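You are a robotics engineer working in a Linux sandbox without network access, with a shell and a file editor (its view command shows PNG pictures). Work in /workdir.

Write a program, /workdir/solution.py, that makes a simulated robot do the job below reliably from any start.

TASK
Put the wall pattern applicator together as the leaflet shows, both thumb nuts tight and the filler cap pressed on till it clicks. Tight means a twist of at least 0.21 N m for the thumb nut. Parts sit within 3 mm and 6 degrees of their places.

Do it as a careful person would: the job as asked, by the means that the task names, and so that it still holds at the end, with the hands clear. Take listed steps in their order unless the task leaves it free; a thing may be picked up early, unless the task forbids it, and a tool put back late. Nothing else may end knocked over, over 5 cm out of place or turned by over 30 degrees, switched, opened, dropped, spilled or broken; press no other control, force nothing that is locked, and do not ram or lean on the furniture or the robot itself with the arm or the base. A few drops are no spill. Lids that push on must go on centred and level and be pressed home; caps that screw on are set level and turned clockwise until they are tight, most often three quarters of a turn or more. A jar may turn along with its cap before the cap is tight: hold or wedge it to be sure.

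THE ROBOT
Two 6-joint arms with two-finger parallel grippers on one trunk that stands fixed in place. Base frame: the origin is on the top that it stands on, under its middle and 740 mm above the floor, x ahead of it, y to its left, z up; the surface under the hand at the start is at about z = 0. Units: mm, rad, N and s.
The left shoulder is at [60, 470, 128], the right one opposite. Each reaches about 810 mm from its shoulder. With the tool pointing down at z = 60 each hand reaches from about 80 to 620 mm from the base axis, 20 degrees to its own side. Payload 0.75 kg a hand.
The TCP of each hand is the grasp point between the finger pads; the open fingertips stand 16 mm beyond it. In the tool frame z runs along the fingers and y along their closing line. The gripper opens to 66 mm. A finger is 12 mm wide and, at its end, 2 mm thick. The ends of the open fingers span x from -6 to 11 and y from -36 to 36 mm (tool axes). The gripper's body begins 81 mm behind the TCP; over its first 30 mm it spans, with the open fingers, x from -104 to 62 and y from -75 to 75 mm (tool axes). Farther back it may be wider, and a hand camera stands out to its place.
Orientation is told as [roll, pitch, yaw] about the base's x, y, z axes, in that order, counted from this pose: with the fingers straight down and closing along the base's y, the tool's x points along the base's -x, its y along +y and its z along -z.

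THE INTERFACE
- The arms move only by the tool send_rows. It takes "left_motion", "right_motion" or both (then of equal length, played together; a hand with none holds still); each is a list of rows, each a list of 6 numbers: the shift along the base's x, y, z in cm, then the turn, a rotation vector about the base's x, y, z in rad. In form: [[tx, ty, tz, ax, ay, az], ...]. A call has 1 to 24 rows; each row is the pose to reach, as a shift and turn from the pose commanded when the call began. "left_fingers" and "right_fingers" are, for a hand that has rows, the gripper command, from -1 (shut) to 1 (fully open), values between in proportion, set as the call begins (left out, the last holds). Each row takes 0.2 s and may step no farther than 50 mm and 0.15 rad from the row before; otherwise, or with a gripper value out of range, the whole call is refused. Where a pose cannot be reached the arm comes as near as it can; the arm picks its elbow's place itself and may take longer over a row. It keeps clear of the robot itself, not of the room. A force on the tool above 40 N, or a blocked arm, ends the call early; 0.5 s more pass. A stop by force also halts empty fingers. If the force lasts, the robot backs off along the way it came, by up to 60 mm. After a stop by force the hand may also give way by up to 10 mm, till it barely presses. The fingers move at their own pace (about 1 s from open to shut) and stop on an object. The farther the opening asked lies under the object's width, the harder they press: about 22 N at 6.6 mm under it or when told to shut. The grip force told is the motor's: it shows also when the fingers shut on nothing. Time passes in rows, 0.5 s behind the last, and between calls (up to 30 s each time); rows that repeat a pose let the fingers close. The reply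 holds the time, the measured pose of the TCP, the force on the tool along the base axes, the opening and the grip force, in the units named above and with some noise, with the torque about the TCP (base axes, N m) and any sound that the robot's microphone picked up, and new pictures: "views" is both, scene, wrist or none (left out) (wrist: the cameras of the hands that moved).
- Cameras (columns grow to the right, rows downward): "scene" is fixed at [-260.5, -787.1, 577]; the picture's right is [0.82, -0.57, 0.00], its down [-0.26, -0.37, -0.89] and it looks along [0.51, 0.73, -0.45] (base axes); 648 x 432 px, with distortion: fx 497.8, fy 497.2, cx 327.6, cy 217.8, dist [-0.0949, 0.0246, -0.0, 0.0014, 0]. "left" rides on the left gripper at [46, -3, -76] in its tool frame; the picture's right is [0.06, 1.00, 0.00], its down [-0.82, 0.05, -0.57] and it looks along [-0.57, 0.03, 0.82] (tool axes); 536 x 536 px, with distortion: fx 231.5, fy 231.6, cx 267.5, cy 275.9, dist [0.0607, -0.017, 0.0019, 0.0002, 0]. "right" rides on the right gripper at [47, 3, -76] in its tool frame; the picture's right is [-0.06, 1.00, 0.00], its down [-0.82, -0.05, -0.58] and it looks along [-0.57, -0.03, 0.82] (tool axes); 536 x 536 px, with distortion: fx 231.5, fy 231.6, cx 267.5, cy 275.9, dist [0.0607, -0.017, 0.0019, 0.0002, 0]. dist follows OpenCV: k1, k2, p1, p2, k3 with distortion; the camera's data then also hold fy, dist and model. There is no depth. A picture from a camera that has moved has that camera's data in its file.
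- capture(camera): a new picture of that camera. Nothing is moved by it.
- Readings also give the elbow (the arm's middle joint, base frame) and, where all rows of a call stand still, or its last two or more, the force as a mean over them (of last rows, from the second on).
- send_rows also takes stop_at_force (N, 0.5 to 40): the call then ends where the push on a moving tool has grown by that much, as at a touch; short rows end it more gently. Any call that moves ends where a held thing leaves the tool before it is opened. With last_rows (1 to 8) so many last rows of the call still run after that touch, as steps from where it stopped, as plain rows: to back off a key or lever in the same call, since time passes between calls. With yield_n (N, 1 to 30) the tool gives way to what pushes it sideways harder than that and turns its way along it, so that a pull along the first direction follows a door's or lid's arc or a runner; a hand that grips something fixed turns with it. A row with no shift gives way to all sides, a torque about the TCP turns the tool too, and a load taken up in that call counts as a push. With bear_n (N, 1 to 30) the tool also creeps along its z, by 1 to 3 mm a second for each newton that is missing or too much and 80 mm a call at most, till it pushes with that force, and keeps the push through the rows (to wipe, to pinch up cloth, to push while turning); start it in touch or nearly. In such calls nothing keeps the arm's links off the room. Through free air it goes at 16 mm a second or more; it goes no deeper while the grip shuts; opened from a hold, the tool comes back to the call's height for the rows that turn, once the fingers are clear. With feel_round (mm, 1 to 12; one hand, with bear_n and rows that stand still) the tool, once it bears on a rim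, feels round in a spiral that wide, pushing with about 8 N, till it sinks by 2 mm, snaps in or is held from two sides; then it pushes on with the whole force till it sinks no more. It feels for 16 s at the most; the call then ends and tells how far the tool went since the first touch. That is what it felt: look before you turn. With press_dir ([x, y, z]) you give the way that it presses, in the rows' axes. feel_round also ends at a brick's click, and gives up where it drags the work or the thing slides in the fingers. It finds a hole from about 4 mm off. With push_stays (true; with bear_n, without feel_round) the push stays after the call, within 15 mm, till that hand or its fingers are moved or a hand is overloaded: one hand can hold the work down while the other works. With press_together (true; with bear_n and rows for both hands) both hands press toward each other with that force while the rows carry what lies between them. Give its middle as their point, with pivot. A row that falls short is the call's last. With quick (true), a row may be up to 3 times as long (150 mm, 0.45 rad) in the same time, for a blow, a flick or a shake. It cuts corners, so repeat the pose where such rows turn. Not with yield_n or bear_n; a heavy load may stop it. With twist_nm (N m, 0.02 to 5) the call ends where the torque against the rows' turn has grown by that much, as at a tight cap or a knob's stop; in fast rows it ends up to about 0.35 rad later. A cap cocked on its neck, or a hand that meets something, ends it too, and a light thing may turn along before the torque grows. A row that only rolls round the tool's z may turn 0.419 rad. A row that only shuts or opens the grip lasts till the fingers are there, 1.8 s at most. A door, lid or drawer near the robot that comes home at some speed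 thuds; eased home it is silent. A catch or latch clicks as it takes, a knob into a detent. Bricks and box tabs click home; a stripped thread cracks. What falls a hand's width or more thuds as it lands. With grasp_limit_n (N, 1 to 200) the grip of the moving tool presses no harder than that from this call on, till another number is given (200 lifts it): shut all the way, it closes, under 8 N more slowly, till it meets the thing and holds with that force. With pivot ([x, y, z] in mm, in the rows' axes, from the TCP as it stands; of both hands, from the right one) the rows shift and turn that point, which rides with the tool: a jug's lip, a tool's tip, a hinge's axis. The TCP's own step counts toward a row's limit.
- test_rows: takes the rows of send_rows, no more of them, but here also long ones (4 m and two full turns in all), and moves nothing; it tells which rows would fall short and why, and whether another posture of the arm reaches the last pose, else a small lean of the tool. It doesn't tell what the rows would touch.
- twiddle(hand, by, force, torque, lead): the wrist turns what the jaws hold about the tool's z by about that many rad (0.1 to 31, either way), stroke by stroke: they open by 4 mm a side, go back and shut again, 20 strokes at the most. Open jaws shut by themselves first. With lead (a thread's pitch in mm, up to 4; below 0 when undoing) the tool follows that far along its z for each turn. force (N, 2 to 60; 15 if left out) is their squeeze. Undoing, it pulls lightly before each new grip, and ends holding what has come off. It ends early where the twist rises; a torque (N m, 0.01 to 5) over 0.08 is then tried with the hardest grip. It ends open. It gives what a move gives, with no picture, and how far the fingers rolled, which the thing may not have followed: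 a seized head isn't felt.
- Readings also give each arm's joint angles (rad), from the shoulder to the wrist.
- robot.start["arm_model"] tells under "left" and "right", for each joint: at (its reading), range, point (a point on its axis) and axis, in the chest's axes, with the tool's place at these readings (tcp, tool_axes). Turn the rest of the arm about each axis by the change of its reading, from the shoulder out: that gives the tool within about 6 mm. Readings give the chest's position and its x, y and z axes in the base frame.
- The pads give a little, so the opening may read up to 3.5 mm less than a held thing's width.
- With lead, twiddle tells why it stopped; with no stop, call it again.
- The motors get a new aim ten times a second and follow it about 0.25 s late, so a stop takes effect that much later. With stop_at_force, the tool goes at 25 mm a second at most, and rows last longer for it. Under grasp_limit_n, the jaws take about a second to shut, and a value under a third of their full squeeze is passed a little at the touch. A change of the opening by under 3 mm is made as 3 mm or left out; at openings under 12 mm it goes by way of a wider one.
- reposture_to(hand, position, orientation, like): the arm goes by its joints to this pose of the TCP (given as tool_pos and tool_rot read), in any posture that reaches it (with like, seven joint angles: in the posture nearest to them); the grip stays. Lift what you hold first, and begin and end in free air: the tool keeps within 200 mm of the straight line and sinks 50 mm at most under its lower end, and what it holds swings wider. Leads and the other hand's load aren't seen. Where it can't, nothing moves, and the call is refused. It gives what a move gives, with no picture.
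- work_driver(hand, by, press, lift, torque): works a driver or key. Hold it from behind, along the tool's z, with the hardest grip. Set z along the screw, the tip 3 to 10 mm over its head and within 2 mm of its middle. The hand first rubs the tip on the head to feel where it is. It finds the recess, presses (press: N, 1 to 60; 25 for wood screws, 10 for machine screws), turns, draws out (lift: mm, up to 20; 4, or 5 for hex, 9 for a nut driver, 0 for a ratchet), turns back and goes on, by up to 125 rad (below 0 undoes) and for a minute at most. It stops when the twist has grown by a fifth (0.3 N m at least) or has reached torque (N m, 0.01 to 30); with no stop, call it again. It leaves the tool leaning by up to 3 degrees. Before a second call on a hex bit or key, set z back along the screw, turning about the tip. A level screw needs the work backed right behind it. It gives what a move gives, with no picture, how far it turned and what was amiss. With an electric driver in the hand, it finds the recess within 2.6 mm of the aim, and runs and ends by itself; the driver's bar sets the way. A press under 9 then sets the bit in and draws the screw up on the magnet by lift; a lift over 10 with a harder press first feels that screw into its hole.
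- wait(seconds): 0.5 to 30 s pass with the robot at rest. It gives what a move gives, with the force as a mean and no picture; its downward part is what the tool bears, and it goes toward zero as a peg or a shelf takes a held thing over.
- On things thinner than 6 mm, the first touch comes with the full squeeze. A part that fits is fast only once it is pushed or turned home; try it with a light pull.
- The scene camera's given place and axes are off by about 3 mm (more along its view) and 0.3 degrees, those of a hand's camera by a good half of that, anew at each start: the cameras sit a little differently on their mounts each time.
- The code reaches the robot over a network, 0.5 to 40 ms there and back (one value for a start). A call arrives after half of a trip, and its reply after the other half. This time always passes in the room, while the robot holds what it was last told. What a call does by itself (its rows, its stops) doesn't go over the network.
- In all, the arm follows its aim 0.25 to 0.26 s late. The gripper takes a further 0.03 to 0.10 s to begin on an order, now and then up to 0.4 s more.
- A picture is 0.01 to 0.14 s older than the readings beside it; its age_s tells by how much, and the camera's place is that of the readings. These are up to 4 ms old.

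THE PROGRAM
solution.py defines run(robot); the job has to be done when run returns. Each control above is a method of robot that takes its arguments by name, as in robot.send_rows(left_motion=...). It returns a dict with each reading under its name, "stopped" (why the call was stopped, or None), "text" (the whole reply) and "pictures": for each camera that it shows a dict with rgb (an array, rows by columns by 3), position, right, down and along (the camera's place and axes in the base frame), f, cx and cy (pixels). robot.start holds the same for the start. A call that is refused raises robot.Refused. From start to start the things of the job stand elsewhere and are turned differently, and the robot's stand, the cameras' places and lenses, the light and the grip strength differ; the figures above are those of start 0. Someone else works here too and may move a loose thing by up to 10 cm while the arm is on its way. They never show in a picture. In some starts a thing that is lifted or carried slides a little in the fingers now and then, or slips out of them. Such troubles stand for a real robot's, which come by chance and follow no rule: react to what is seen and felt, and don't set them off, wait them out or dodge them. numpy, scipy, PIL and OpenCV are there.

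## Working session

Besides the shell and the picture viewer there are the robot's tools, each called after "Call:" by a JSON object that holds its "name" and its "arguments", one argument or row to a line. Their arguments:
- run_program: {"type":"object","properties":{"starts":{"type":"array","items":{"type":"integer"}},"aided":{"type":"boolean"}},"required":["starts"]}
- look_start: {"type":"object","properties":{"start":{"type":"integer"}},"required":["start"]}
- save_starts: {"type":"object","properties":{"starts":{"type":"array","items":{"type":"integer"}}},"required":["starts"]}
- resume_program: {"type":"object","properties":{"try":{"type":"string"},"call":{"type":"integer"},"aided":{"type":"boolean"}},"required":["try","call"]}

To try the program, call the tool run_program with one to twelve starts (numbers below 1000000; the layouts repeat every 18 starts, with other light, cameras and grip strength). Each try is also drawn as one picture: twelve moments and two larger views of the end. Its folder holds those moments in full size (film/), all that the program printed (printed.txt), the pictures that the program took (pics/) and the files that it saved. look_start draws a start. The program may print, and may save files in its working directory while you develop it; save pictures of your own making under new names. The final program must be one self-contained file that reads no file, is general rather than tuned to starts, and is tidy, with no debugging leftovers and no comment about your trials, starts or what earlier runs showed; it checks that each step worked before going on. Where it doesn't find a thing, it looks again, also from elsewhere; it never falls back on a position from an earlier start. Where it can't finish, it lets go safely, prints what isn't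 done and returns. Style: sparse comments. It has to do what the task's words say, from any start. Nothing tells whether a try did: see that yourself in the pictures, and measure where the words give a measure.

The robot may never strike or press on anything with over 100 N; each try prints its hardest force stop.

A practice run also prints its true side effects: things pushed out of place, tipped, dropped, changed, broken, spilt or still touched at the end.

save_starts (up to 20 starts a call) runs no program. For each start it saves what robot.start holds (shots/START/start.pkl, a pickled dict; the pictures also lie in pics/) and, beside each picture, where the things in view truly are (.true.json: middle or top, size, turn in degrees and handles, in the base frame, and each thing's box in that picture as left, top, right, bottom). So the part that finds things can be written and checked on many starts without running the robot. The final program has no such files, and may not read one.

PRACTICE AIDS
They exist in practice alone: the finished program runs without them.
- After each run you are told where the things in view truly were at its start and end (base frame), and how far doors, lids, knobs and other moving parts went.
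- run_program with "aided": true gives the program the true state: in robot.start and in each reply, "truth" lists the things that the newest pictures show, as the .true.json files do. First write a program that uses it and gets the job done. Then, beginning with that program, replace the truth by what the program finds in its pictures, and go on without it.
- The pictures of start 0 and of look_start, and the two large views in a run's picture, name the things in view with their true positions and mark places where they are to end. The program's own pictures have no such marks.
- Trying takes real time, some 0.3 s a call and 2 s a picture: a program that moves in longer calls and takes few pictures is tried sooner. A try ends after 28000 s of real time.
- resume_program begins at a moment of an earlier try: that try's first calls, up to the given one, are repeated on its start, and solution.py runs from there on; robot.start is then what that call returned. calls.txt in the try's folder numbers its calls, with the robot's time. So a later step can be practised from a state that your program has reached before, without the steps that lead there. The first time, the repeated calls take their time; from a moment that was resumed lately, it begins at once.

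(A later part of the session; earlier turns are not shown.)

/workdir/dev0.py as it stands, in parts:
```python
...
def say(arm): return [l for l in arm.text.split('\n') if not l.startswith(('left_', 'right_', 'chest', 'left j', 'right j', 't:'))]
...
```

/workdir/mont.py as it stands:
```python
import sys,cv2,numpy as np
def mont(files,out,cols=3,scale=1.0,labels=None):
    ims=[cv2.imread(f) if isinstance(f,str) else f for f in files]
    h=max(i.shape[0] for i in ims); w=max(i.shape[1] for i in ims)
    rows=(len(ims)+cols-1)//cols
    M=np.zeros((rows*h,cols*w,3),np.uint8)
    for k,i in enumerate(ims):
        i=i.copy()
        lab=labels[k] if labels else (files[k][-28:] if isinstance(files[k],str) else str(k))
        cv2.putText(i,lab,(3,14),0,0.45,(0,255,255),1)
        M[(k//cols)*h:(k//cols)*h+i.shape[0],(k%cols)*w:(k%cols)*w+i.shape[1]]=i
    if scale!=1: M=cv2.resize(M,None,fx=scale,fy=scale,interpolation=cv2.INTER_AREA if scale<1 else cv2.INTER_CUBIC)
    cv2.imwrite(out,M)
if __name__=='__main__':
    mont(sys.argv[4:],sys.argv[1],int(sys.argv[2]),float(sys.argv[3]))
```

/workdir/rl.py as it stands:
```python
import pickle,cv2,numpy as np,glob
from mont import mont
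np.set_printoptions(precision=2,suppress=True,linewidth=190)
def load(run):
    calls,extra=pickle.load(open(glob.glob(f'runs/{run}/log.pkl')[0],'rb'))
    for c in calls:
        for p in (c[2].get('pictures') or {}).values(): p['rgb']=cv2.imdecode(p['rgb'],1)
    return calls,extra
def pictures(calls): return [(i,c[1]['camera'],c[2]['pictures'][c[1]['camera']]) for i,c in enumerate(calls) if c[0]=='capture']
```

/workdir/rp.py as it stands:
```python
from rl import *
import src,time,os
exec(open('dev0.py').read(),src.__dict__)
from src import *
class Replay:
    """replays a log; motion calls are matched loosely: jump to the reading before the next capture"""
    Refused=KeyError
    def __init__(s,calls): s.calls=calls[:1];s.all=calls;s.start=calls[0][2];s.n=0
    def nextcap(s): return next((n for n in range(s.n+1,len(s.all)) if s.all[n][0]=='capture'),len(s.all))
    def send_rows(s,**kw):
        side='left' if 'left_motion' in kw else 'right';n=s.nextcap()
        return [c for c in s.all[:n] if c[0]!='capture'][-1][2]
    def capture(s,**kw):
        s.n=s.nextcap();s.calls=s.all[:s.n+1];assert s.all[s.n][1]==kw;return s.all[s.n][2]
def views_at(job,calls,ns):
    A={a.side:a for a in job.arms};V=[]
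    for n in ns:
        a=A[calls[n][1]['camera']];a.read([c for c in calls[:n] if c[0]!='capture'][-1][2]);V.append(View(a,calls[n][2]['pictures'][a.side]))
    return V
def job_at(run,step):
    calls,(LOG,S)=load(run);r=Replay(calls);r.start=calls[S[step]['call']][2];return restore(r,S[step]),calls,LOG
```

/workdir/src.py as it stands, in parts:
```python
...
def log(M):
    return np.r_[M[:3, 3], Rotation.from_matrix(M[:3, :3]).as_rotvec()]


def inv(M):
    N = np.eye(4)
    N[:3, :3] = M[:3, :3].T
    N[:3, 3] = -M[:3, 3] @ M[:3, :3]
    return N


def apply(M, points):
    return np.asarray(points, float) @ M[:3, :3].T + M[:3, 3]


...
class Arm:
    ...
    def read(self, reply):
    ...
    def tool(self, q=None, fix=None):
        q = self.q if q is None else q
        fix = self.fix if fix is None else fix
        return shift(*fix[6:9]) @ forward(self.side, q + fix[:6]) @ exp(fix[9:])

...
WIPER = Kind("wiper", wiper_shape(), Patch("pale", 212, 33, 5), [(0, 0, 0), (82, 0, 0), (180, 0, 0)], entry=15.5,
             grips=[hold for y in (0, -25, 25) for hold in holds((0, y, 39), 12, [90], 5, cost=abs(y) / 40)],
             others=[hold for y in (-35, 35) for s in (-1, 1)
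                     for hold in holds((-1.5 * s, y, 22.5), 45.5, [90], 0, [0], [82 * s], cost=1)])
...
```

```bash
cd /workdir && cat > lg.py <<'E'
"""python3 lg.py run step [maxlines] [grep-out]"""
import sys,re
L=open(f'runs/{sys.argv[1]}/log.txt').read().split('\n');on=False;out=[]
for l in L:
    w=l.split()
    if len(w)>2 and w[1]=='STEP': on=w[2] in sys.argv[2].split(',')
    if on and not(len(sys.argv)>4 and len(w)>1 and w[1] in sys.argv[4].split(',')): out.append(re.sub(r'\[ ','[',re.sub(r' +',' ',l)).replace('; the commanded pose is now the measured one','')[:170])
print('\n'.join(out[:int(sys.argv[3]) if len(sys.argv)>3 else 60]))
E
python3 lg.py 024_start0 12 32 plan,frame; python3 lg.py 024_start5 12,13 100 plan,frame
```

```text
469 STEP 12 thumb nut t 861.10
476 pick thumb nut score 0.84/132 [-0.52 -0.17 1.1 -0.06 -0.03 10. ]
482 gripped 26.50 22.00 [0.25 -0.5 -0.1 -0.01 -0. 0.01]
485 load thumb nut score 0.82/44 [-0.12 0.09 -0.17 0.01 -0.1 -0.01]
489 aligned [0.28 0.29 0.14] [0. 0.18 -0.46]
490 entered [0.21 0.36 6.44 0.01 0.17 -0.44] [1. -0.1 8.4]
492 stroke 2.54 [0.17 0.59 8.26] 26.50 0.06 None
497 stroke 7.93 [0.42 0.55 7.96] 26.90 0.05 None
501 stroke 13.31 [0.44 0.43 7.76] 27.20 0.05 None
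505 stroke 18.68 [1.19 0.73 7.56] 26.50 0.05 None
509 stroke 24.05 [0.51 1.07 7.56] 26.50 0.06 None
513 stroke 29.43 [0.79 0.46 7.46] 26.90 0.07 None
517 stroke 34.81 [0.75 1.48 7.06] 27.20 0.08 None
521 stroke 37.94 [0.5 1.58 7.07] 26.50 -0.20 stopped in row 15 (left hand): the torque grew by the amount asked
528 twist 0.10 2697.88
529 twist 0.12 2680.15
530 twist 0.14 2671.09
531 twist 0.15 2649.62
532 twist 0.09 2639.20
533 twist 0.19 2620.22
534 twist 0.13 2610.36
535 twist 0.18 2591.16
536 twist 0.13 2581.55
537 twist 0.20 2560.86
538 TROUBLE thumb nut stopped in row 10 (left hand): the held thing left the tool
545 pick thumb nut score 0.88/133 [0.24 0.15 1.19 -0.05 0.02 0.08]
553 gripped 26.50 22.10 [0.28 -0.03 0.12 0. -0. -0.01]
556 slide? thumb nut score 0.93/45 [-1.86 -0.07 4.22 -0.03 0.26 0.02]
556 load thumb nut score 0.93/45 [-1.86 -0.07 4.22 -0.03 0.26 0.02]
558 TROUBLE thumb nut it slipped out of the fingers
568 found thumb nut 0.73 [283.68 182.65 92.96] [-0. 0. 1.] thumb nut [289.0, 186.0, 88.0] yaw 76.0 tilt 0
573 pick thumb nut score 0.86/133 [3.24 0.79 -4.82 -0.06 -0.01 10. ]
461 STEP 12 thumb nut t 829.30
465 pick thumb nut score 0.89/133 [-1.39 -0.08 0.47 0.01 -0.02 -6.83]
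473 gripped 26.60 32.80 [-0.08 0.78 1.09 -0. 0.01 -0. ]
476 load thumb nut score 0.82/45 [-0.02 -0.04 0.05 0.01 -0.12 0. ]
480 put [1.35 -0.81 1.66] [-0.8 -1.5 7.8]
490 pick thumb nut score 0.93/134 [0.83 -0.26 0.46 0. -0.03 6.88]
497 gripped 26.20 33.10 [1.28 -0.33 1.61 -0. 0. 0.01]
500 slide? thumb nut score 0.89/44 [0.19 0.11 -1.29 0.03 0.24 -0.02]
500 load thumb nut score 0.89/44 [0.19 0.11 -1.29 0.03 0.24 -0.02]
505 aligned [-0.13 -0.39 -0.01] [-0.28 -0.04 -0.38]
506 entered [-0.09 0.18 6.69 -0.22 -0.02 -0.5 ] [-0.6 2.9 11.5]
508 stroke 2.77 [0.69 -1.14 7.06] 26.20 0.02 None
513 stroke 8.15 [0.72 -0.34 6.66] 26.20 0.07 None
517 stroke 13.53 [1.56 -1.2 6.46] 26.20 0.04 None
521 stroke 18.90 [1.29 -1.18 6.35] 27.00 0.07 None
525 stroke 24.28 [1.46 -1.12 6.16] 26.20 0.05 None
531 stroke 29.64 [-0.48 1.6 6.3 ] 26.20 0.05 None
537 stroke 35.01 [1.07 -0.43 6.89] 26.60 0.06 None
544 stroke 40.39 [0.59 0.26 8.49] 27.00 0.08 None
548 stroke 44.96 [0.4 0.77 5.91] 26.20 -0.13 stopped in row 21 (left hand): the torque grew by the amount asked
555 twist 0.13 2705.63
556 twist 0.14 2691.33
557 twist 0.12 2674.99
558 twist 0.09 2660.56
559 twist 0.12 2645.11
560 twist 0.14 2627.87
561 twist 0.12 2612.62
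562 twist 0.15 2604.96
563 twist 0.10 2587.24
564 twist 0.09 2571.58
565 stroke 45.11 [-0.43 0.07 9.19] 26.60 -0.26 stopped in row 3 (left hand): the torque grew by the amount asked
574 twist 0.06 2685.26
575 twist 0.07 2671.04
576 twist 0.10 2655.54
577 twist 0.08 2637.24
578 twist 0.10 2625.04
579 twist 0.06 2609.80
580 twist 0.11 2595.57
581 twist 0.10 2578.98
582 twist 0.11 2563.06
583 twist 0.14 2549.67
584 stroke 45.50 [-0.28 -0.17 7.98] 26.20 -0.21 stopped in row 3 (left hand): the torque grew by the amount asked
591 twist 0.12 2684.56
592 twist 0.19 2671.37
593 twist 0.16 2661.69
594 twist 0.17 2639.05
595 twist 0.18 2630.28
596 twist 0.22 2610.94
597 twist 0.20 2598.93
598 twist 0.22 2581.71
599 twist 0.15 2569.48
600 twist 0.18 2550.20
601 stroke 45.57 [-1.89 -2.66 7.75] 25.80 -0.20 stopped in row 2 (left hand): the torque grew by the amount asked
608 twist 0.06 2707.00
609 twist 0.15 2698.58
610 twist 0.19 2676.99
611 twist 0.16 2665.68
612 twist 0.15 2648.43
613 twist 0.16 2634.04
614 twist 0.17 2616.30
615 twist 0.18 2601.90
616 twist 0.12 2584.58
617 twist 0.16 2570.20
618 stroke 45.70 [-0.58 0.02 7.97] 26.60 -0.38 stopped in row 3 (left hand): the torque grew by the amount asked
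625 twist 0.03 2679.17
626 twist 0.13 2666.96
627 twist 0.14 2648.52
628 twist 0.14 2635.30
629 twist 0.14 2622.08
630 twist 0.14 2603.78
631 twist 0.13 2591.65
632 twist 0.15 2576.59
633 twist 0.09 2557.60
634 twist 0.11 2543.12
635 stroke 46.21 [-0.52 0.26 9.59] 26.20 -0.22 stopped in row 3 (left hand): the torque grew by the amount asked
643 twist 0.11 2698.62
644 twist 0.10 2685.39
645 twist 0.10 2673.24
646 twist 0.13 2655.41
647 twist 0.16 2642.62
648 twist 0.17 2629.39
649 twist 0.21 2612.08
650 twist 0.22 2598.02
651 twist 0.14 2579.20
652 twist 0.19 2571.19
652 TROUBLE thumb nut the nut does not get tight
660 pick thumb nut score 0.71/132 [-0.47 0.78 -1.89 -0.33 2.31 0.24]
667 gripped 27.00 32.60 [0.65 -0.32 0.35 -0.01 0. 0.01]
670 slide? thumb nut score 0.80/45 [-0.24 -0.06 -0.99 -0.04 3.77 0.01]
670 load thumb nut score 0.80/45 [-0.24 -0.06 -0.99 -0.04 3.77 0.01]
677 aligned [0.55 -0.94 4. ] [-1.84 -0.34 -0. ]
678 entered [-0.34 -4.3 13.13 -3.15 -0.61 0.05] [-4.1 6.2 30. ]
685 aligned [0.48 -1.38 3.21] [-1.3 -0.32 0.22]
686 entered [1.25 0.24 -1.37 -0.63 -0.49 0.36] [0.6 3.2 5.1]
688 stroke 0.23 [1.23 -0.16 1.02] 26.20 -0.13 stopped in row 3 (left hand): the torque grew by the amount asked
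696 twist 0.16 2719.14
697 twist 0.17 2703.71
698 twist 0.10 2694.50
699 twist 0.11 2673.07
700 twist 0.17 2664.89
```

```bash
cd /workdir && for s in 1 3; do grep "found wiper" runs/024_start$s/log.txt | head -1 | cut -c1-170; python3 lg.py 024_start$s 9 5; done; python3 lg.py 024_start9 9 60 frame,plan;  python3 lg.py 024_start16 9 60 frame,plan
```

```text
71 found wiper stand 1.03 [ 455.42 -262.85    9.91] [ 0.01 -0.01  1.  ] None
384 STEP 9 wiper t 719.40
384 plan wiper False right 1.53 [0.01 -0. -1. ] [300. 0. 190.] [0.71 0. 0.71]
390 pick wiper score 0.75/437 [-5.92 2.24 -0.46 0.49 1.85 -1.86]
390 TROUBLE wiper there is no way to hold it
393 TROUBLE wiper there is no way to hold it
71 found wiper stand 1.06 [ 409.23 -206.37   10.04] [ 0.01 -0.02  1.  ] None
405 STEP 9 wiper t 743.30
405 plan wiper False right 2.22 [-0.01 0. -1. ] [300. 0. 190.] [0.71 0. 0.71]
412 pick wiper score 0.79/435 [-1.45 -0.45 0.23 -0.16 2.3 -0.64]
412 TROUBLE wiper there is no way to hold it
415 TROUBLE wiper there is no way to hold it
364 STEP 9 wiper t 672.90
371 pick wiper score 0.73/394 [0.34 0.62 -0.8 0.86 -0.02 0.15]
379 gripped 44.10 33.00 [-0.52 -0.28 3.08 -0. -0. -0.01]
381 TROUBLE wiper it slipped out of the fingers
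391 found wiper 0.97 [467.23 -315.44 4.59] [0.99 -0. 0.14] paint wiper [474.0, -314.0, 5.0] yaw 96.0 tilt 81
395 pick wiper score 0.74/422 [-0.41 0.28 0.97 -0.38 -0.14 -0.02]
404 gripped 44.10 33.20 [0.09 0.82 2.3 -0. -0. -0.01]
407 slide? wiper score 0.85/246 [-1.25 0.23 5.2 -0.11 -2.14 0.68]
407 load wiper score 0.85/246 [-1.25 0.23 5.2 -0.11 -2.14 0.68]
411 offered wiper score 0.66/214 [3.15 0.13 0.35 -0.16 0.75 -1.31]
417 gripped 11.00 33.00 [1.37 -1.22 -0.86 0. 0. -0. ]
424 slide? wiper score 0.84/69 [0.93 -0.06 3.2 0.16 2.24 0.34]
424 load wiper score 0.84/69 [0.93 -0.06 3.2 0.16 2.24 0.34]
431 aligned [-0.05 -0.2 1.59] [0.33 0.25 -0.03]
432 entered [1.14 0.07 10.71 0.33 0.24 -0.13] [0.3 -0.6 0.3]
433 sunk [1.04 0.47 2.69 0.44 0.34 -0.12] [0.8 -0.8 2.5]
434 more [0.7 1.12 1.48 0.61 0.44 -0.05] [0. -0.2 2.6]
438 seen wiper score 0.35/91 [-0. -0.07 3.72 0.5 0.37 -0.21]
438 truth paint wiper [350.0, -70.0, 63.0] yaw 90.0 tilt 4
404 STEP 9 wiper t 765.20
410 pick wiper score 0.75/435 [0.82 1.27 1.02 -0. 0.19 0.19]
418 gripped 44.20 33.00 [-0.02 0.6 3.07 -0. 0. 0.01]
421 slide? wiper score 0.69/153 [-0.05 0.18 0.41 0.08 0.09 -0.5 ]
421 load wiper score 0.69/153 [-0.05 0.18 0.41 0.08 0.09 -0.5 ]
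425 offered wiper score 0.83/235 [0.7 -2.91 -4.23 0.2 0.15 0.26]
435 gripped 0.00 26.30 [0.09 -0.07 0.17 -0. -0. -0.01]
436 TROUBLE wiper the grip missed
444 slide? wiper score 0.66/149 [-0.59 -0.04 3.76 0.07 8.29 0.28]
444 load wiper score 0.66/149 [-0.59 -0.04 3.76 0.07 8.29 0.28]
451 put [-0.24 2.36 1.49] [-0.4 -0.1 0.4]
458 pick wiper score 0.69/436 [-2.02 0.35 -2.52 -0.09 0.15 -1.03]
465 pick wiper score 0.65/393 [1.53 -0.83 1.06 0.09 -0.03 0.9 ]
471 pick wiper score 0.73/435 [1.02 -0.2 -1.03 -0.13 -0.22 0.03]
478 gripped 44.30 32.60 [0.12 -0.82 2.4 -0. -0. 0.01]
481 slide? wiper score 0.64/160 [-2.91 0.01 0.46 0.05 0.35 -0.79]
481 load wiper score 0.54/156 [-0.48 -0.03 -0.03 -0.01 0.07 -0.56]
485 offered wiper score 0.88/238 [-0.38 -2.07 -4.27 0.22 0.91 0.12]
492 gripped 0.00 24.10 [-3.44 0.73 -1.94 0. -0.02 -0.01]
493 TROUBLE wiper the grip missed
501 slide? wiper score 0.47/158 [-3.36 -0.34 4.37 0.03 2.88 2.39]
501 load wiper score 0.47/158 [-3.36 -0.34 4.37 0.03 2.88 2.39]
508 put [0.13 2.35 1.89] [0.3 0.9 1. ]
515 pick wiper score 0.70/427 [-0.82 -4.56 -2.31 -0.2 -0.01 -0.41]
523 gripped 44.20 32.50 [0.02 -1.36 1.11 0. -0. -0.01]
526 slide? wiper score 0.76/156 [0.3 -0.02 -0.78 0.01 -0.22 -0.73]
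526 load wiper score 0.76/156 [0.3 -0.02 -0.78 0.01 -0.22 -0.73]
530 offered wiper score 0.81/228 [1.41 -2.15 -5.46 -0.46 0.81 0.63]
537 gripped 0.00 23.60 [-6.53 2.19 -2.71 -0. -0.01 -0.01]
538 TROUBLE wiper the grip missed
540 TROUBLE in empty_hands stopped in row 1 (right hand): the held thing left the tool
541 TROUBLE in empty_hands it slipped out of the fingers
550 found wiper 0.82 [340.45 -55.43 4.58] [0.99 -0. 0.14] paint wiper [337.0, -57.0, 5.0] yaw -166.0 tilt 81
557 pick wiper score 0.73/417 [-0.98 0.7 -1.1 0.39 -0.23 -0.55]
565 gripped 44.20 33.10 [-0.58 -0.21 0.96 0. 0. 0. ]
568 slide? wiper score 0.71/156 [0.32 -0.07 -0.8 0.03 -0.13 -0.6 ]
568 load wiper score 0.71/156 [0.32 -0.07 -0.8 0.03 -0.13 -0.6 ]
572 offered wiper score 0.92/230 [2.13 1.34 -3.14 0.19 0.8 0.34]
578 gripped 11.00 33.20 [0.8 -1.92 0.24 -0. -0. -0. ]
586 slide? wiper score 0.92/73 [2.86 0.09 -3.79 -0.12 0.15 0.2 ]
586 load wiper score 0.85/74 [-0.01 0. 0.02 -0.1 -0.13 0.1 ]
591 aligned [0.47 -0.13 -0.47] [-0.17 -0.1 0.17]
592 entered [-0.3 0.39 12.41 0.06 0.04 0.15] [0.6 -0.6 -0.4]
593 sunk [-0.11 1.69 4.51 0.46 0.32 0.19] [-0.3 -0.5 0. ]
594 more [-0.07 0.97 1.87 0.34 0.33 0.22] [0.7 0.6 0.3]
598 seen wiper score 0.48/99 [0.04 -0.06 20.85 -0.22 0.76 -0.02]
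598 truth paint wiper [399.0, 181.0, 63.0] yaw 90.0 tilt 4
```

```bash
cd /workdir && python3 sh.py 024_start16 421 425 485 572 586 598 -r 200 -c 3 -s 520 2>&1 | tail
```

```text
(no output)
```

View /workdir/v/a.png

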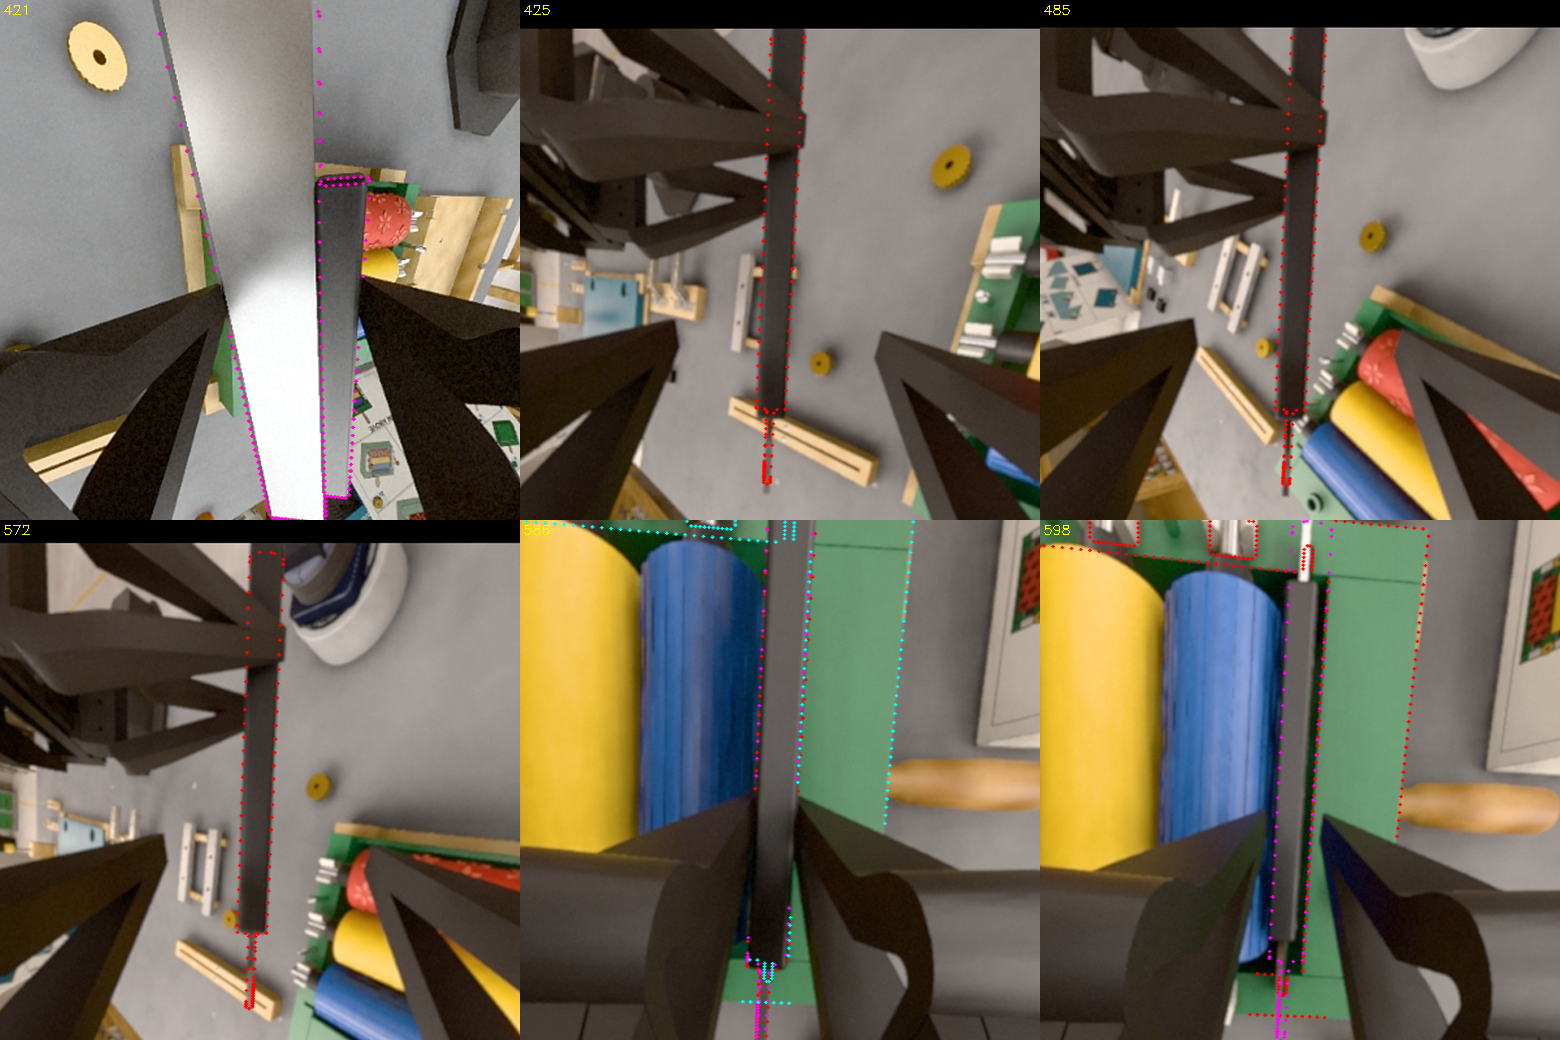

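```bash
cd /workdir && cat > t8.py <<'E'
from rp import *
import sys
job,calls,LOG=job_at('024_start16',9);A={a.side:a for a in job.arms}
for lo,hi in (421,437),(485,493),(572,579):
  P=[e for e in LOG if e[1]=='offered' and e[0]>=lo][0][7]
  for n in range(lo,hi):
    c=calls[n]
    if c[0]=='capture':
        print(n,'cap',c[1],[(t['centre'],t['yaw'],t['tilt']) for t in c[2]['truth'] if 'wiper' in t['name']],apply(P,WIPER.shape.middle));continue
    for a in job.arms: a.read(c[2])
    L,R=A['left'],A['right']
    print(n,len(c[1].get('left_motion',[])),'Ltip',apply(inv(P)@L.tool(),(2,0,16.6)),L.force,L.width,'Rtip',apply(inv(P)@R.tool(),(2,0,16.6)),R.force,R.width,say(L)[1:] or '')
E
python3 t8.py 2>&1 | tail -40 | cut -c1-220
```

```text
421 cap {'camera': 'right'} [([296.0, 16.0, 205.0], -170.0, 45)] [295.34  13.31 202.58]
422 22 Ltip [ -0.82  45.63 130.71] [-2.5  1.3 -1. ] 65.8 Rtip [ -5.02 -31.99  27.31] [-1.6 -1.6 -1.4] 44.2 
423 cap {'camera': 'left'} [([296.0, 17.0, 205.0], -170.0, 45)] [295.34  13.31 202.58]
424 5 Ltip [-1.33 43.26 68.82] [-2.2  2.7 -0.6] 65.8 Rtip [ -5.09 -31.96  27.52] [-1.1 -1.3 -1.4] 44.2 
425 cap {'camera': 'left'} [([296.0, 17.0, 205.0], -170.0, 45)] [295.34  13.31 202.58]
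426 1 Ltip [-0.82 43.48 67.87] [-3.1  1.7 -0.6] 27.7 Rtip [ -5.16 -31.93  27.74] [-2.5 -1.7  0. ] 44.2 
427 4 Ltip [-1.15 36.38 57.8 ] [ 0.3 -0.3  1.2] 27.7 Rtip [ -5.16 -31.91  27.88] [-1.5 -1.8 -1. ] 44.2 
428 4 Ltip [-2.24 31.27 48.15] [-0.1  1.   1.3] 27.7 Rtip [ -5.08 -31.8   28.08] [-0.2 -1.5 -0.6] 44.2 
429 10 Ltip [ 2.81 30.7  48.72] [-0.3  2.6  3. ] 27.7 Rtip [ -6.34 -32.05  25.47] [-1.2 -2.1 -3.1] 44.2 
430 10 Ltip [-1.2  29.62 44.96] [0.6 2.7 3.8] 27.8 Rtip [ -5.69 -30.28  23.6 ] [-0.6 -5.1 -3. ] 44.3 
431 10 Ltip [ 0.22 27.52 44.68] [1.7 2.3 4.6] 27.7 Rtip [ -5.97 -30.3   23.79] [-0.3 -4.4 -3.6] 44.2 
432 10 Ltip [ 2.48 26.2  44.28] [ 0.7 -0.3  1.1] 27.5 Rtip [ -6.96 -31.95  26.31] [-1.1 -0.8 -1.5] 44.5 
433 10 Ltip [-0.11 27.64 44.46] [ 0.2 -0.6  1.6] 27.5 Rtip [ -6.96 -31.91  26.61] [-1.2  0.5 -1.1] 44.5 
434 7 Ltip [-0.2  24.26 35.91] [0.4 0.4 1.5] 27.5 Rtip [ -7.37 -32.33  27.17] [-1.  -0.8 -1.8] 44.3 
435 1 Ltip [ 0.03 22.35 34.55] [-0.3  0.1  1. ] 0.0 Rtip [ -7.3  -32.33  27.24] [-0.9 -1.  -0.2] 44.3 
436 1 Ltip [ 0.04 22.16 34.44] [ 0.  -0.2  1.6] 27.8 Rtip [ -7.37 -32.31  27.31] [ 0.1 -1.1 -1.5] 44.3 
485 cap {'camera': 'left'} [([211.0, 115.0, 206.0], -150.0, 45)] [211.49 110.03 202.51]
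486 1 Ltip [-1.63 42.18 67.38] [-0.9 -0.2  1.4] 27.8 Rtip [ -5.02 -32.55  27.52] [-1.  -3.  -1.5] 44.3 
487 4 Ltip [ 0.12 37.14 58.33] [-0.6  1.3 -0.6] 27.8 Rtip [ -5.05 -32.59  27.69] [-1.5 -3.3 -1.4] 44.3 
488 4 Ltip [-0.77 31.83 48.1 ] [0.2 0.9 1. ] 27.8 Rtip [ -4.72 -32.51  27.64] [-0.4 -4.  -1.1] 44.3 
489 10 Ltip [ 3.34 30.14 48.85] [0.2 4.2 4.1] 27.8 Rtip [ -6.34 -32.96  25.05] [ 0.3 -4.7 -2.6] 44.2 
490 10 Ltip [ 0.84 28.7  45.79] [0.4 3.3 4.2] 28.0 Rtip [ -6.08 -32.23  23.33] [-0.8 -5.5 -4.3] 44.2 
491 8 Ltip [-0.44 28.25 35.18] [0.6 8.8 6. ] 28.3 Rtip [ -3.35 -27.3   15.97] [-0.6 -9.3 -5. ] 44.5 
492 1 Ltip [-0.62 26.67 34.47] [0.2 7.3 4.6] 0.0 Rtip [ -2.72 -25.68  14.76] [-0.7 -7.2 -3.6] 44.6 
572 cap {'camera': 'left'} [([214.0, 115.0, 211.0], -170.0, 44)] [216.44 111.33 207.89]
573 1 Ltip [-4.8  39.26 66.92] [0.1 0.8 1.2] 27.8 Rtip [ -4.48 -35.25  27.65] [-0.5  1.  -0.9] 44.2 
574 4 Ltip [ 0.3  38.12 58.05] [-0.4  1.1 -1. ] 27.8 Rtip [ -4.35 -35.32  27.96] [ 0.5  1.1 -0.7] 44.2 
575 4 Ltip [-1.51 31.76 49.15] [-0.1 -0.3  0.3] 27.8 Rtip [ -4.14 -35.3   28.32] [ 1.3  0.8 -0.8] 44.2 
576 10 Ltip [ 1.91 28.23 46.55] [0.6 0.3 0.7] 27.8 Rtip [ -3.81 -35.5   28.73] [ 0.4  1.1 -0.9] 44.2 
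577 8 Ltip [ 2.09 21.88 34.9 ] [0.6 0.  1.6] 27.8 Rtip [ -3.54 -35.6   29.03] [-0.3  1.9 -0.3] 44.2 
578 1 Ltip [ 1.86 21.7  34.85] [-0.1  1.4  1.8] 11.0 Rtip [ -3.46 -35.59  29.13] [-0.6 -0.3 -2.2] 44.2 
```

```bash
cd /workdir && python3 lg.py 024_start1 11 14 frame; python3 lg.py 024_start3 5 8 frame;  python3 lg.py 024_start3 10,11 50 frame,plan; cat > tx.py <<'E'
from rl import *
import sys
calls,_=pickle.load(open(f'runs/{sys.argv[1]}/log.pkl','rb'))
for n in map(int,sys.argv[2:]):
    c=calls[n];print(n,{k:(v if 'motion' not in k else len(v)) for k,v in c[1].items()},[l for l in c[2]['text'].split('\n') if not l.startswith(('left_','right_','chest','t:'))],[(c[2][s+'_tool_pos'],c[2][s+'_joint angles']) for s in ('left','right') if s+'_motion' in c[1]])
E
python3 tx.py 024_start1 465; python3 tx.py 024_start3 292 296 517
```

```text
461 STEP 11 keeper bar t 852.80
461 plan keeper bar True right 0.16 [0. 0. -1.] [310.91 -79.27 70. ] [0. 0. 1.]
465 TROUBLE keeper bar the arm fell short
468 plan keeper bar True right 0.33 [0.34 0. -0.94] [310.91 -79.27 70. ] [0. 0. 1.]
472 pick keeper bar score 0.98/383 [0.67 1.02 0.01 6.35 0. 0.01]
472 plan keeper bar True right 1.83 [0.34 -0.11 -0.93] [310.91 -79.27 70. ] [0. 0. 1.]
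479 gripped 19.60 20.40 [0.61 -0.21 0.32 -0. 0.01 0. ]
482 slide? keeper bar score 0.83/121 [0.3 -0.11 0.69 -0.29 -1.62 0.75]
482 load keeper bar score 0.83/121 [0.11 -0.1 0.4 -0.31 -1.09 0.74]
485 aligned [-0.24 0.31 -0.1 ] [0.12 -0.02 0.01]
486 entered [0.63 0.26 14.82 0.11 -0.03 0.02] [0.2 0.6 -0.6]
487 sunk [0.55 0.37 1.83 -0.12 -0.11 -0.04] [0.6 1.7 -0.2]
491 seen keeper bar score 0.98/116 [0.73 -0.16 -0.37 0.29 -0.08 -0.17]
491 truth keeper bar [314.0, -77.0, 75.0] yaw -90.0 tilt 0
289 STEP 5 bearing block t 548.40
289 plan bearing block True right 0.22 [-0. -0. -1.] [209.96 -25.66 44. ] [0. 0. 1.]
292 TROUBLE bearing block the arm fell short
295 plan bearing block True right 0.22 [0. 0. -1.] [209.96 -25.66 44. ] [0. 0. 1.]
296 TROUBLE bearing block the arm fell short
299 plan bearing block True right 0.22 [0. 0. -1.] [209.96 -25.66 44. ] [0. 0. 1.]
300 TROUBLE bearing block the arm fell short
303 plan bearing block True right 0.22 [0. 0. -1.] [209.96 -25.66 44. ] [0. 0. 1.]
430 STEP 10 keeper bar t 787.40
437 pick keeper bar score 0.86/329 [-0.31 -0.11 -0.61 0.19 -0.02 -0. ]
448 gripped 18.90 32.90 [-2.24 -0.2 -5.12 -0. -0. -0.01]
450 TROUBLE keeper bar it slipped out of the fingers
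452 TROUBLE in empty_hands out of reach
461 found keeper bar 1.15 [256.6 -140.66 5.03] [-0. -0. 1.] keeper bar [259.0, -141.0, 5.0] yaw -153.0 tilt 0
468 pick keeper bar score 0.88/328 [1.31 -0.58 -0.07 0.22 -0.26 0.1 ]
478 gripped 19.00 32.50 [-0.63 -0.35 -1.73 -0. -0. 0. ]
482 slide? keeper bar score 0.92/108 [-0.23 0. 0.66 0.01 -0.41 0.03]
482 load keeper bar score 0.90/108 [0.02 -0.01 0.32 0.03 -0.5 0.04]
486 aligned [0.21 0.12 0.35] [-0.31 -0.05 0.05]
487 entered [0.42 -0.46 16.45 -0.43 -0.09 0.14] [2. -0.5 0.5]
488 sunk [0.72 -0.32 0.17 -0.4 -0.13 -0.12] [1.5 -1.2 2.9]
492 seen keeper bar score 0.93/107 [-0.03 -0.56 -0.14 0.74 -0.03 -0.11]
492 truth keeper bar [265.0, 187.0, 75.0] yaw 90.0 tilt 0
492 STEP 11 keeper bar t 923.10
498 pick keeper bar score 0.90/394 [-0.21 -2.65 1.4 -7.09 -0.21 -0.32]
505 gripped 19.10 32.90 [-0.46 0.07 1.1 -0. 0. 0. ]
508 slide? keeper bar score 0.90/108 [-0.09 0.06 -1.86 0.03 -0.09 0.15]
508 load keeper bar score 0.88/109 [-0.4 0.05 -1.03 0.04 -0.42 0.15]
515 aligned [-0.72 0.22 -1.32] [0.01 0.12 0.06]
516 entered [-0.06 0.15 18.27 0.08 0. 0.05] [-0.7 -0.5 3.6]
517 TROUBLE keeper bar stopped in row 2 (right hand): it sank and bears again, or is held from two sides
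522 slide? keeper bar score 0.95/109 [-0.25 -0.1 -0.13 0. 0.16 -0.02]
522 load keeper bar score 0.94/109 [-0.18 -0.1 -0.14 0.01 0.13 -0.03]
527 put [1.41 -0.09 -0.23] [-0.7 -1.3 8.7]
534 pick keeper bar score 0.93/394 [0.08 -1.5 -0.73 -5.95 0.38 0.13]
541 gripped 19.20 33.20 [0.41 0.01 -0.37 0. 0. 0.01]
545 slide? keeper bar score 0.91/112 [0.34 -0.17 0.92 0.03 -0.59 -0.02]
545 load keeper bar score 0.87/112 [0.43 -0.14 0.43 -0.01 -0.25 0.01]
550 aligned [-0.01 -0.35 1.33] [-0.24 0.27 -0.07]
551 entered [0.04 0.91 16.93 -0.53 0.37 -0.09] [0.2 2.5 -0.2]
552 sunk [-0.96 -0.24 7.75 -1.12 0.73 -0.11] [0.4 0.9 1.1]
553 more [-1.08 -0.35 3.95 -1.12 0.74 -0.12] [-0.1 0.9 0.5]
554 more [-1.39 -0.06 1.55 -1.12 0.74 -0.13] [-0.4 0.2 0.5]
558 seen keeper bar score 0.95/127 [-0.52 -0.37 0.13 0.52 -0.05 -0.12]
558 truth keeper bar [266.0, -27.0, 75.0] yaw 90.0 tilt 0
465 {'right_motion': 5, 'right_fingers': 1.0} ["right hand out of reach, approached as far as the arm can: row 1 (row 1: the arm would meet the robot's body; short by 11.0 mm and 0.0 rad)", "right joints allow a turn about the tool's z of: [0.0, -2.269]"] [([177.0, -363.9, 87.1], [0.714, -0.614, 0.0, 2.601, 0.019, 1.119, 1.077])]
292 {'right_motion': 5, 'right_fingers': 1.0} ["right hand out of reach, approached as far as the arm can: row 2 (row 2: the arm would meet the robot's body; short by 19.0 mm and 0.0 rad)", "right joints allow a turn about the tool's z of: [1.571, -4.363]"] [([157.1, -347.5, 83.6], [0.923, -0.571, 0.0, 2.588, -0.019, 1.136, 1.374])]
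296 {'right_motion': 24, 'right_fingers': 1.0} ["right hand out of reach, approached as far as the arm can: row 24 (row 24: the arm would meet the robot's body; short by 3.0 mm and 0.087 rad)", "right joints allow a turn about the tool's z of: [1.745, 0.0]"] [([123.2, -403.8, 128.0], [0.846, -0.93, 0.0, 2.592, -0.017, 1.492, -0.773])]
517 {'bear_n': 6, 'feel_round': 4, 'press_dir': [0, 0, -1], 'right_motion': 2} ["right joints allow a turn about the tool's z of: [1.92, -4.014]", 'the right tool went since the first touch: [0.8, -0.4, -19.2]', 'stopped in row 2 (right hand): it sank and bears again, or is held from two sides; the commanded pose is now the measured one'] [([268.1, -25.8, 82.0], [1.141, 0.517, 0.0, 1.316, -0.021, 1.306, 1.065])]
```

```bash
cd /workdir && python3 lg.py 024_start5 2 22 frame; python3 lg.py 024_start5 4,5 16 frame; python3 lg.py 024_start5 11 4 frame; grep "found keeper" runs/024_start5/log.txt; python3 lg.py 024_start16 2 12 frame
```

```text
148 STEP 2 bearing block t 286.30
148 plan bearing block False right 1.03 [-0.34 -0. -0.94] [120. 120. 0.] [0. 0. 1.]
154 pick bearing block score 0.67/282 [-0.44 0.38 -0.99 -0.03 -0.13 -1.89]
154 plan bearing block False right 0.61 [-0.34 -0. -0.94] [120. 120. 0.] [0. 0. 1.]
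162 gripped 13.30 33.10 [-0.02 -0.56 -0.31 -0. 0. 0. ]
166 slide? bearing block score 0.88/57 [-3.32 0.02 -1.41 -0.01 29.47 -0.01]
166 load bearing block score 0.88/57 [-3.32 0.02 -1.41 -0.01 29.47 -0.01]
166 TROUBLE bearing block out of reach
168 TROUBLE in empty_hands there is no clear way
168 plan bearing block True left 0.14 [-0.49 0. -0.87] [262.99 186.3 44. ] [0. 0. 1.]
168 TROUBLE bearing block there is no clear way
170 TROUBLE in empty_hands there is no clear way
170 plan bearing block True left 0.14 [-0.48 0.01 -0.87] [262.99 186.3 44. ] [0. 0. 1.]
170 TROUBLE bearing block there is no clear way
172 TROUBLE in empty_hands there is no clear way
172 plan bearing block True left 0.14 [-0.48 0.01 -0.88] [262.99 186.3 44. ] [0. 0. 1.]
172 TROUBLE bearing block there is no clear way
174 TROUBLE in empty_hands there is no clear way
174 plan bearing block True left 0.14 [-0.47 0.01 -0.88] [262.99 186.3 44. ] [0. 0. 1.]
174 TROUBLE bearing block there is no clear way
176 TROUBLE in empty_hands there is no clear way
176 plan bearing block True left 0.14 [-0.47 0.02 -0.88] [262.99 186.3 44. ] [0. 0. 1.]
234 STEP 4 bearing block t 446.30
234 plan bearing block True right 0.17 [-0.76 0. -0.65] [315.93 -27.47 44. ] [0. 0. 1.]
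239 pick bearing block score 0.25/260 [-1.46 13.24 9.52 13.63 -142.57 19.33]
239 TROUBLE bearing block it is not where it was
250 found bearing block 0.69 [405.57 -233.67 26.98] [0. 1. -0.] bearing block [416.0, -231.0, 13.0] yaw -9.0 tilt 0
250 TROUBLE bearing block there is no way to hold it
253 TROUBLE bearing block there is no way to hold it
256 TROUBLE bearing block there is no way to hold it
259 TROUBLE bearing block there is no way to hold it
262 TROUBLE bearing block there is no way to hold it
265 TROUBLE bearing block there is no way to hold it
268 TROUBLE bearing block there is no way to hold it
268 FAILED bearing block there is no way to hold it
271 STEP 5 bearing block t 506.90
271 TROUBLE bearing block there is no way to hold it
273 TROUBLE in empty_hands out of reach
431 STEP 11 keeper bar t 789.10
431 plan keeper bar True right 1.70 [0.16 -0.42 -0.89] [315.93 -27.47 70. ] [0. 0. 1.]
437 pick keeper bar score 0.83/394 [-1.03 0.02 -0.38 7.12 1.03 -0. ]
437 TROUBLE keeper bar there is no way to hold it
71 found keeper bar 1.06 [ 103.22 -192.63    5.03] [0. 0. 1.] keeper bar [102.0, -193.0, 5.0] yaw 160.0 tilt 0
71 found keeper bar 0.98 [ 347.27 -338.11    8.69] [-0.    0.42  0.91] keeper bar [347.0, -337.0, 9.0] yaw 9.0 tilt 30
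118 STEP 2 bearing block t 218.50
118 plan bearing block True left 0.07 [-0. 0.01 -1. ] [261.28 287.23 44. ] [0. 0. 1.]
123 pick bearing block score 0.48/297 [0.6 0.41 1.11 0.46 -0.03 -0.43]
123 TROUBLE bearing block it is not where it was
133 found bearing block 0.95 [224.81 -41.13 13.01] [-0. -0.01 1. ] bearing block [222.0, -41.0, 13.0] yaw 149.0 tilt 0
133 plan bearing block True left 0.07 [-0. 0.01 -1. ] [261.28 287.23 44. ] [0. 0. 1.]
138 pick bearing block score 0.88/291 [0.23 0.21 0.41 -0.09 0.17 -0.15]
138 plan bearing block True left 0.07 [-0.01 0.01 -1. ] [261.28 287.23 44. ] [0. 0. 1.]
146 gripped 13.30 32.80 [0.02 -0.36 -1.27 -0. 0. -0.01]
150 slide? bearing block score 0.73/82 [0.33 -0.06 -0.5 -0.05 -2.33 -0.03]
150 load bearing block score 0.78/81 [-0.07 -0.05 0.04 -0.03 -0.71 -0.04]
153 aligned [0.15 0.25 0.05] [0.09 -0.18 0.24]
```

```bash
cd /workdir && python3 sh.py 024_start5 166 239 437 -r 120 -c 3 -s 480 && cp v/a.png v/b.png && python3 sh.py 024_start16 123 -r 80 -c 1 -s 480 && cp v/a.png v/c.png && python3 - <<'E'
from rl import *
import glob
calls,_=load('024_start5');ims=[calls[n][2]['pictures']['right']['rgb'][:,:,::-1].copy() for n in range(235,240) if calls[n][0]=='capture']
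ims=[cv2.resize(i,(480,480)) for i in ims]+[cv2.imread('v/c.png')]
mont(ims,'v/c.png',3);cv2.imwrite('v/a.png',np.vstack([cv2.imread('v/b.png'),cv2.imread('v/c.png')]))
for run in glob.glob('runs/024*'):
    calls,_=pickle.load(open(run+'/log.pkl','rb'))
    q=np.array([np.delete(c[2][s+'_joint angles'],2) for c in calls if c[0]!='capture' for s in ('left','right')]);print(run,q.max(0),q.min(0))
E
```

```text
runs/024_start5 [1.54 0.99 2.62 0.69 2.2  2.89] [-0.49 -0.63  0.35 -0.56  0.65 -2.7 ]
runs/024_start16 [1.61 1.15 2.77 0.87 2.   2.71] [-0.45 -0.93  0.39 -0.86  0.44 -2.71]
runs/024_start9 [2.3  0.9  2.69 0.89 2.09 2.7 ] [-0.46 -0.64  0.23 -0.81  0.71 -2.71]
runs/024_start3 [1.96 0.98 2.83 0.44 1.89 2.72] [-0.44 -1.07  0.4  -0.78  0.72 -2.71]
runs/024_start1 [1.96 0.97 2.64 0.66 2.15 2.7 ] [-0.44 -0.67  0.34 -0.75  0.65 -2.71]
runs/024_start0 [1.74 0.96 2.52 1.19 2.18 2.7 ] [-1.77 -0.8   0.43 -1.11  0.48 -2.7 ]
```

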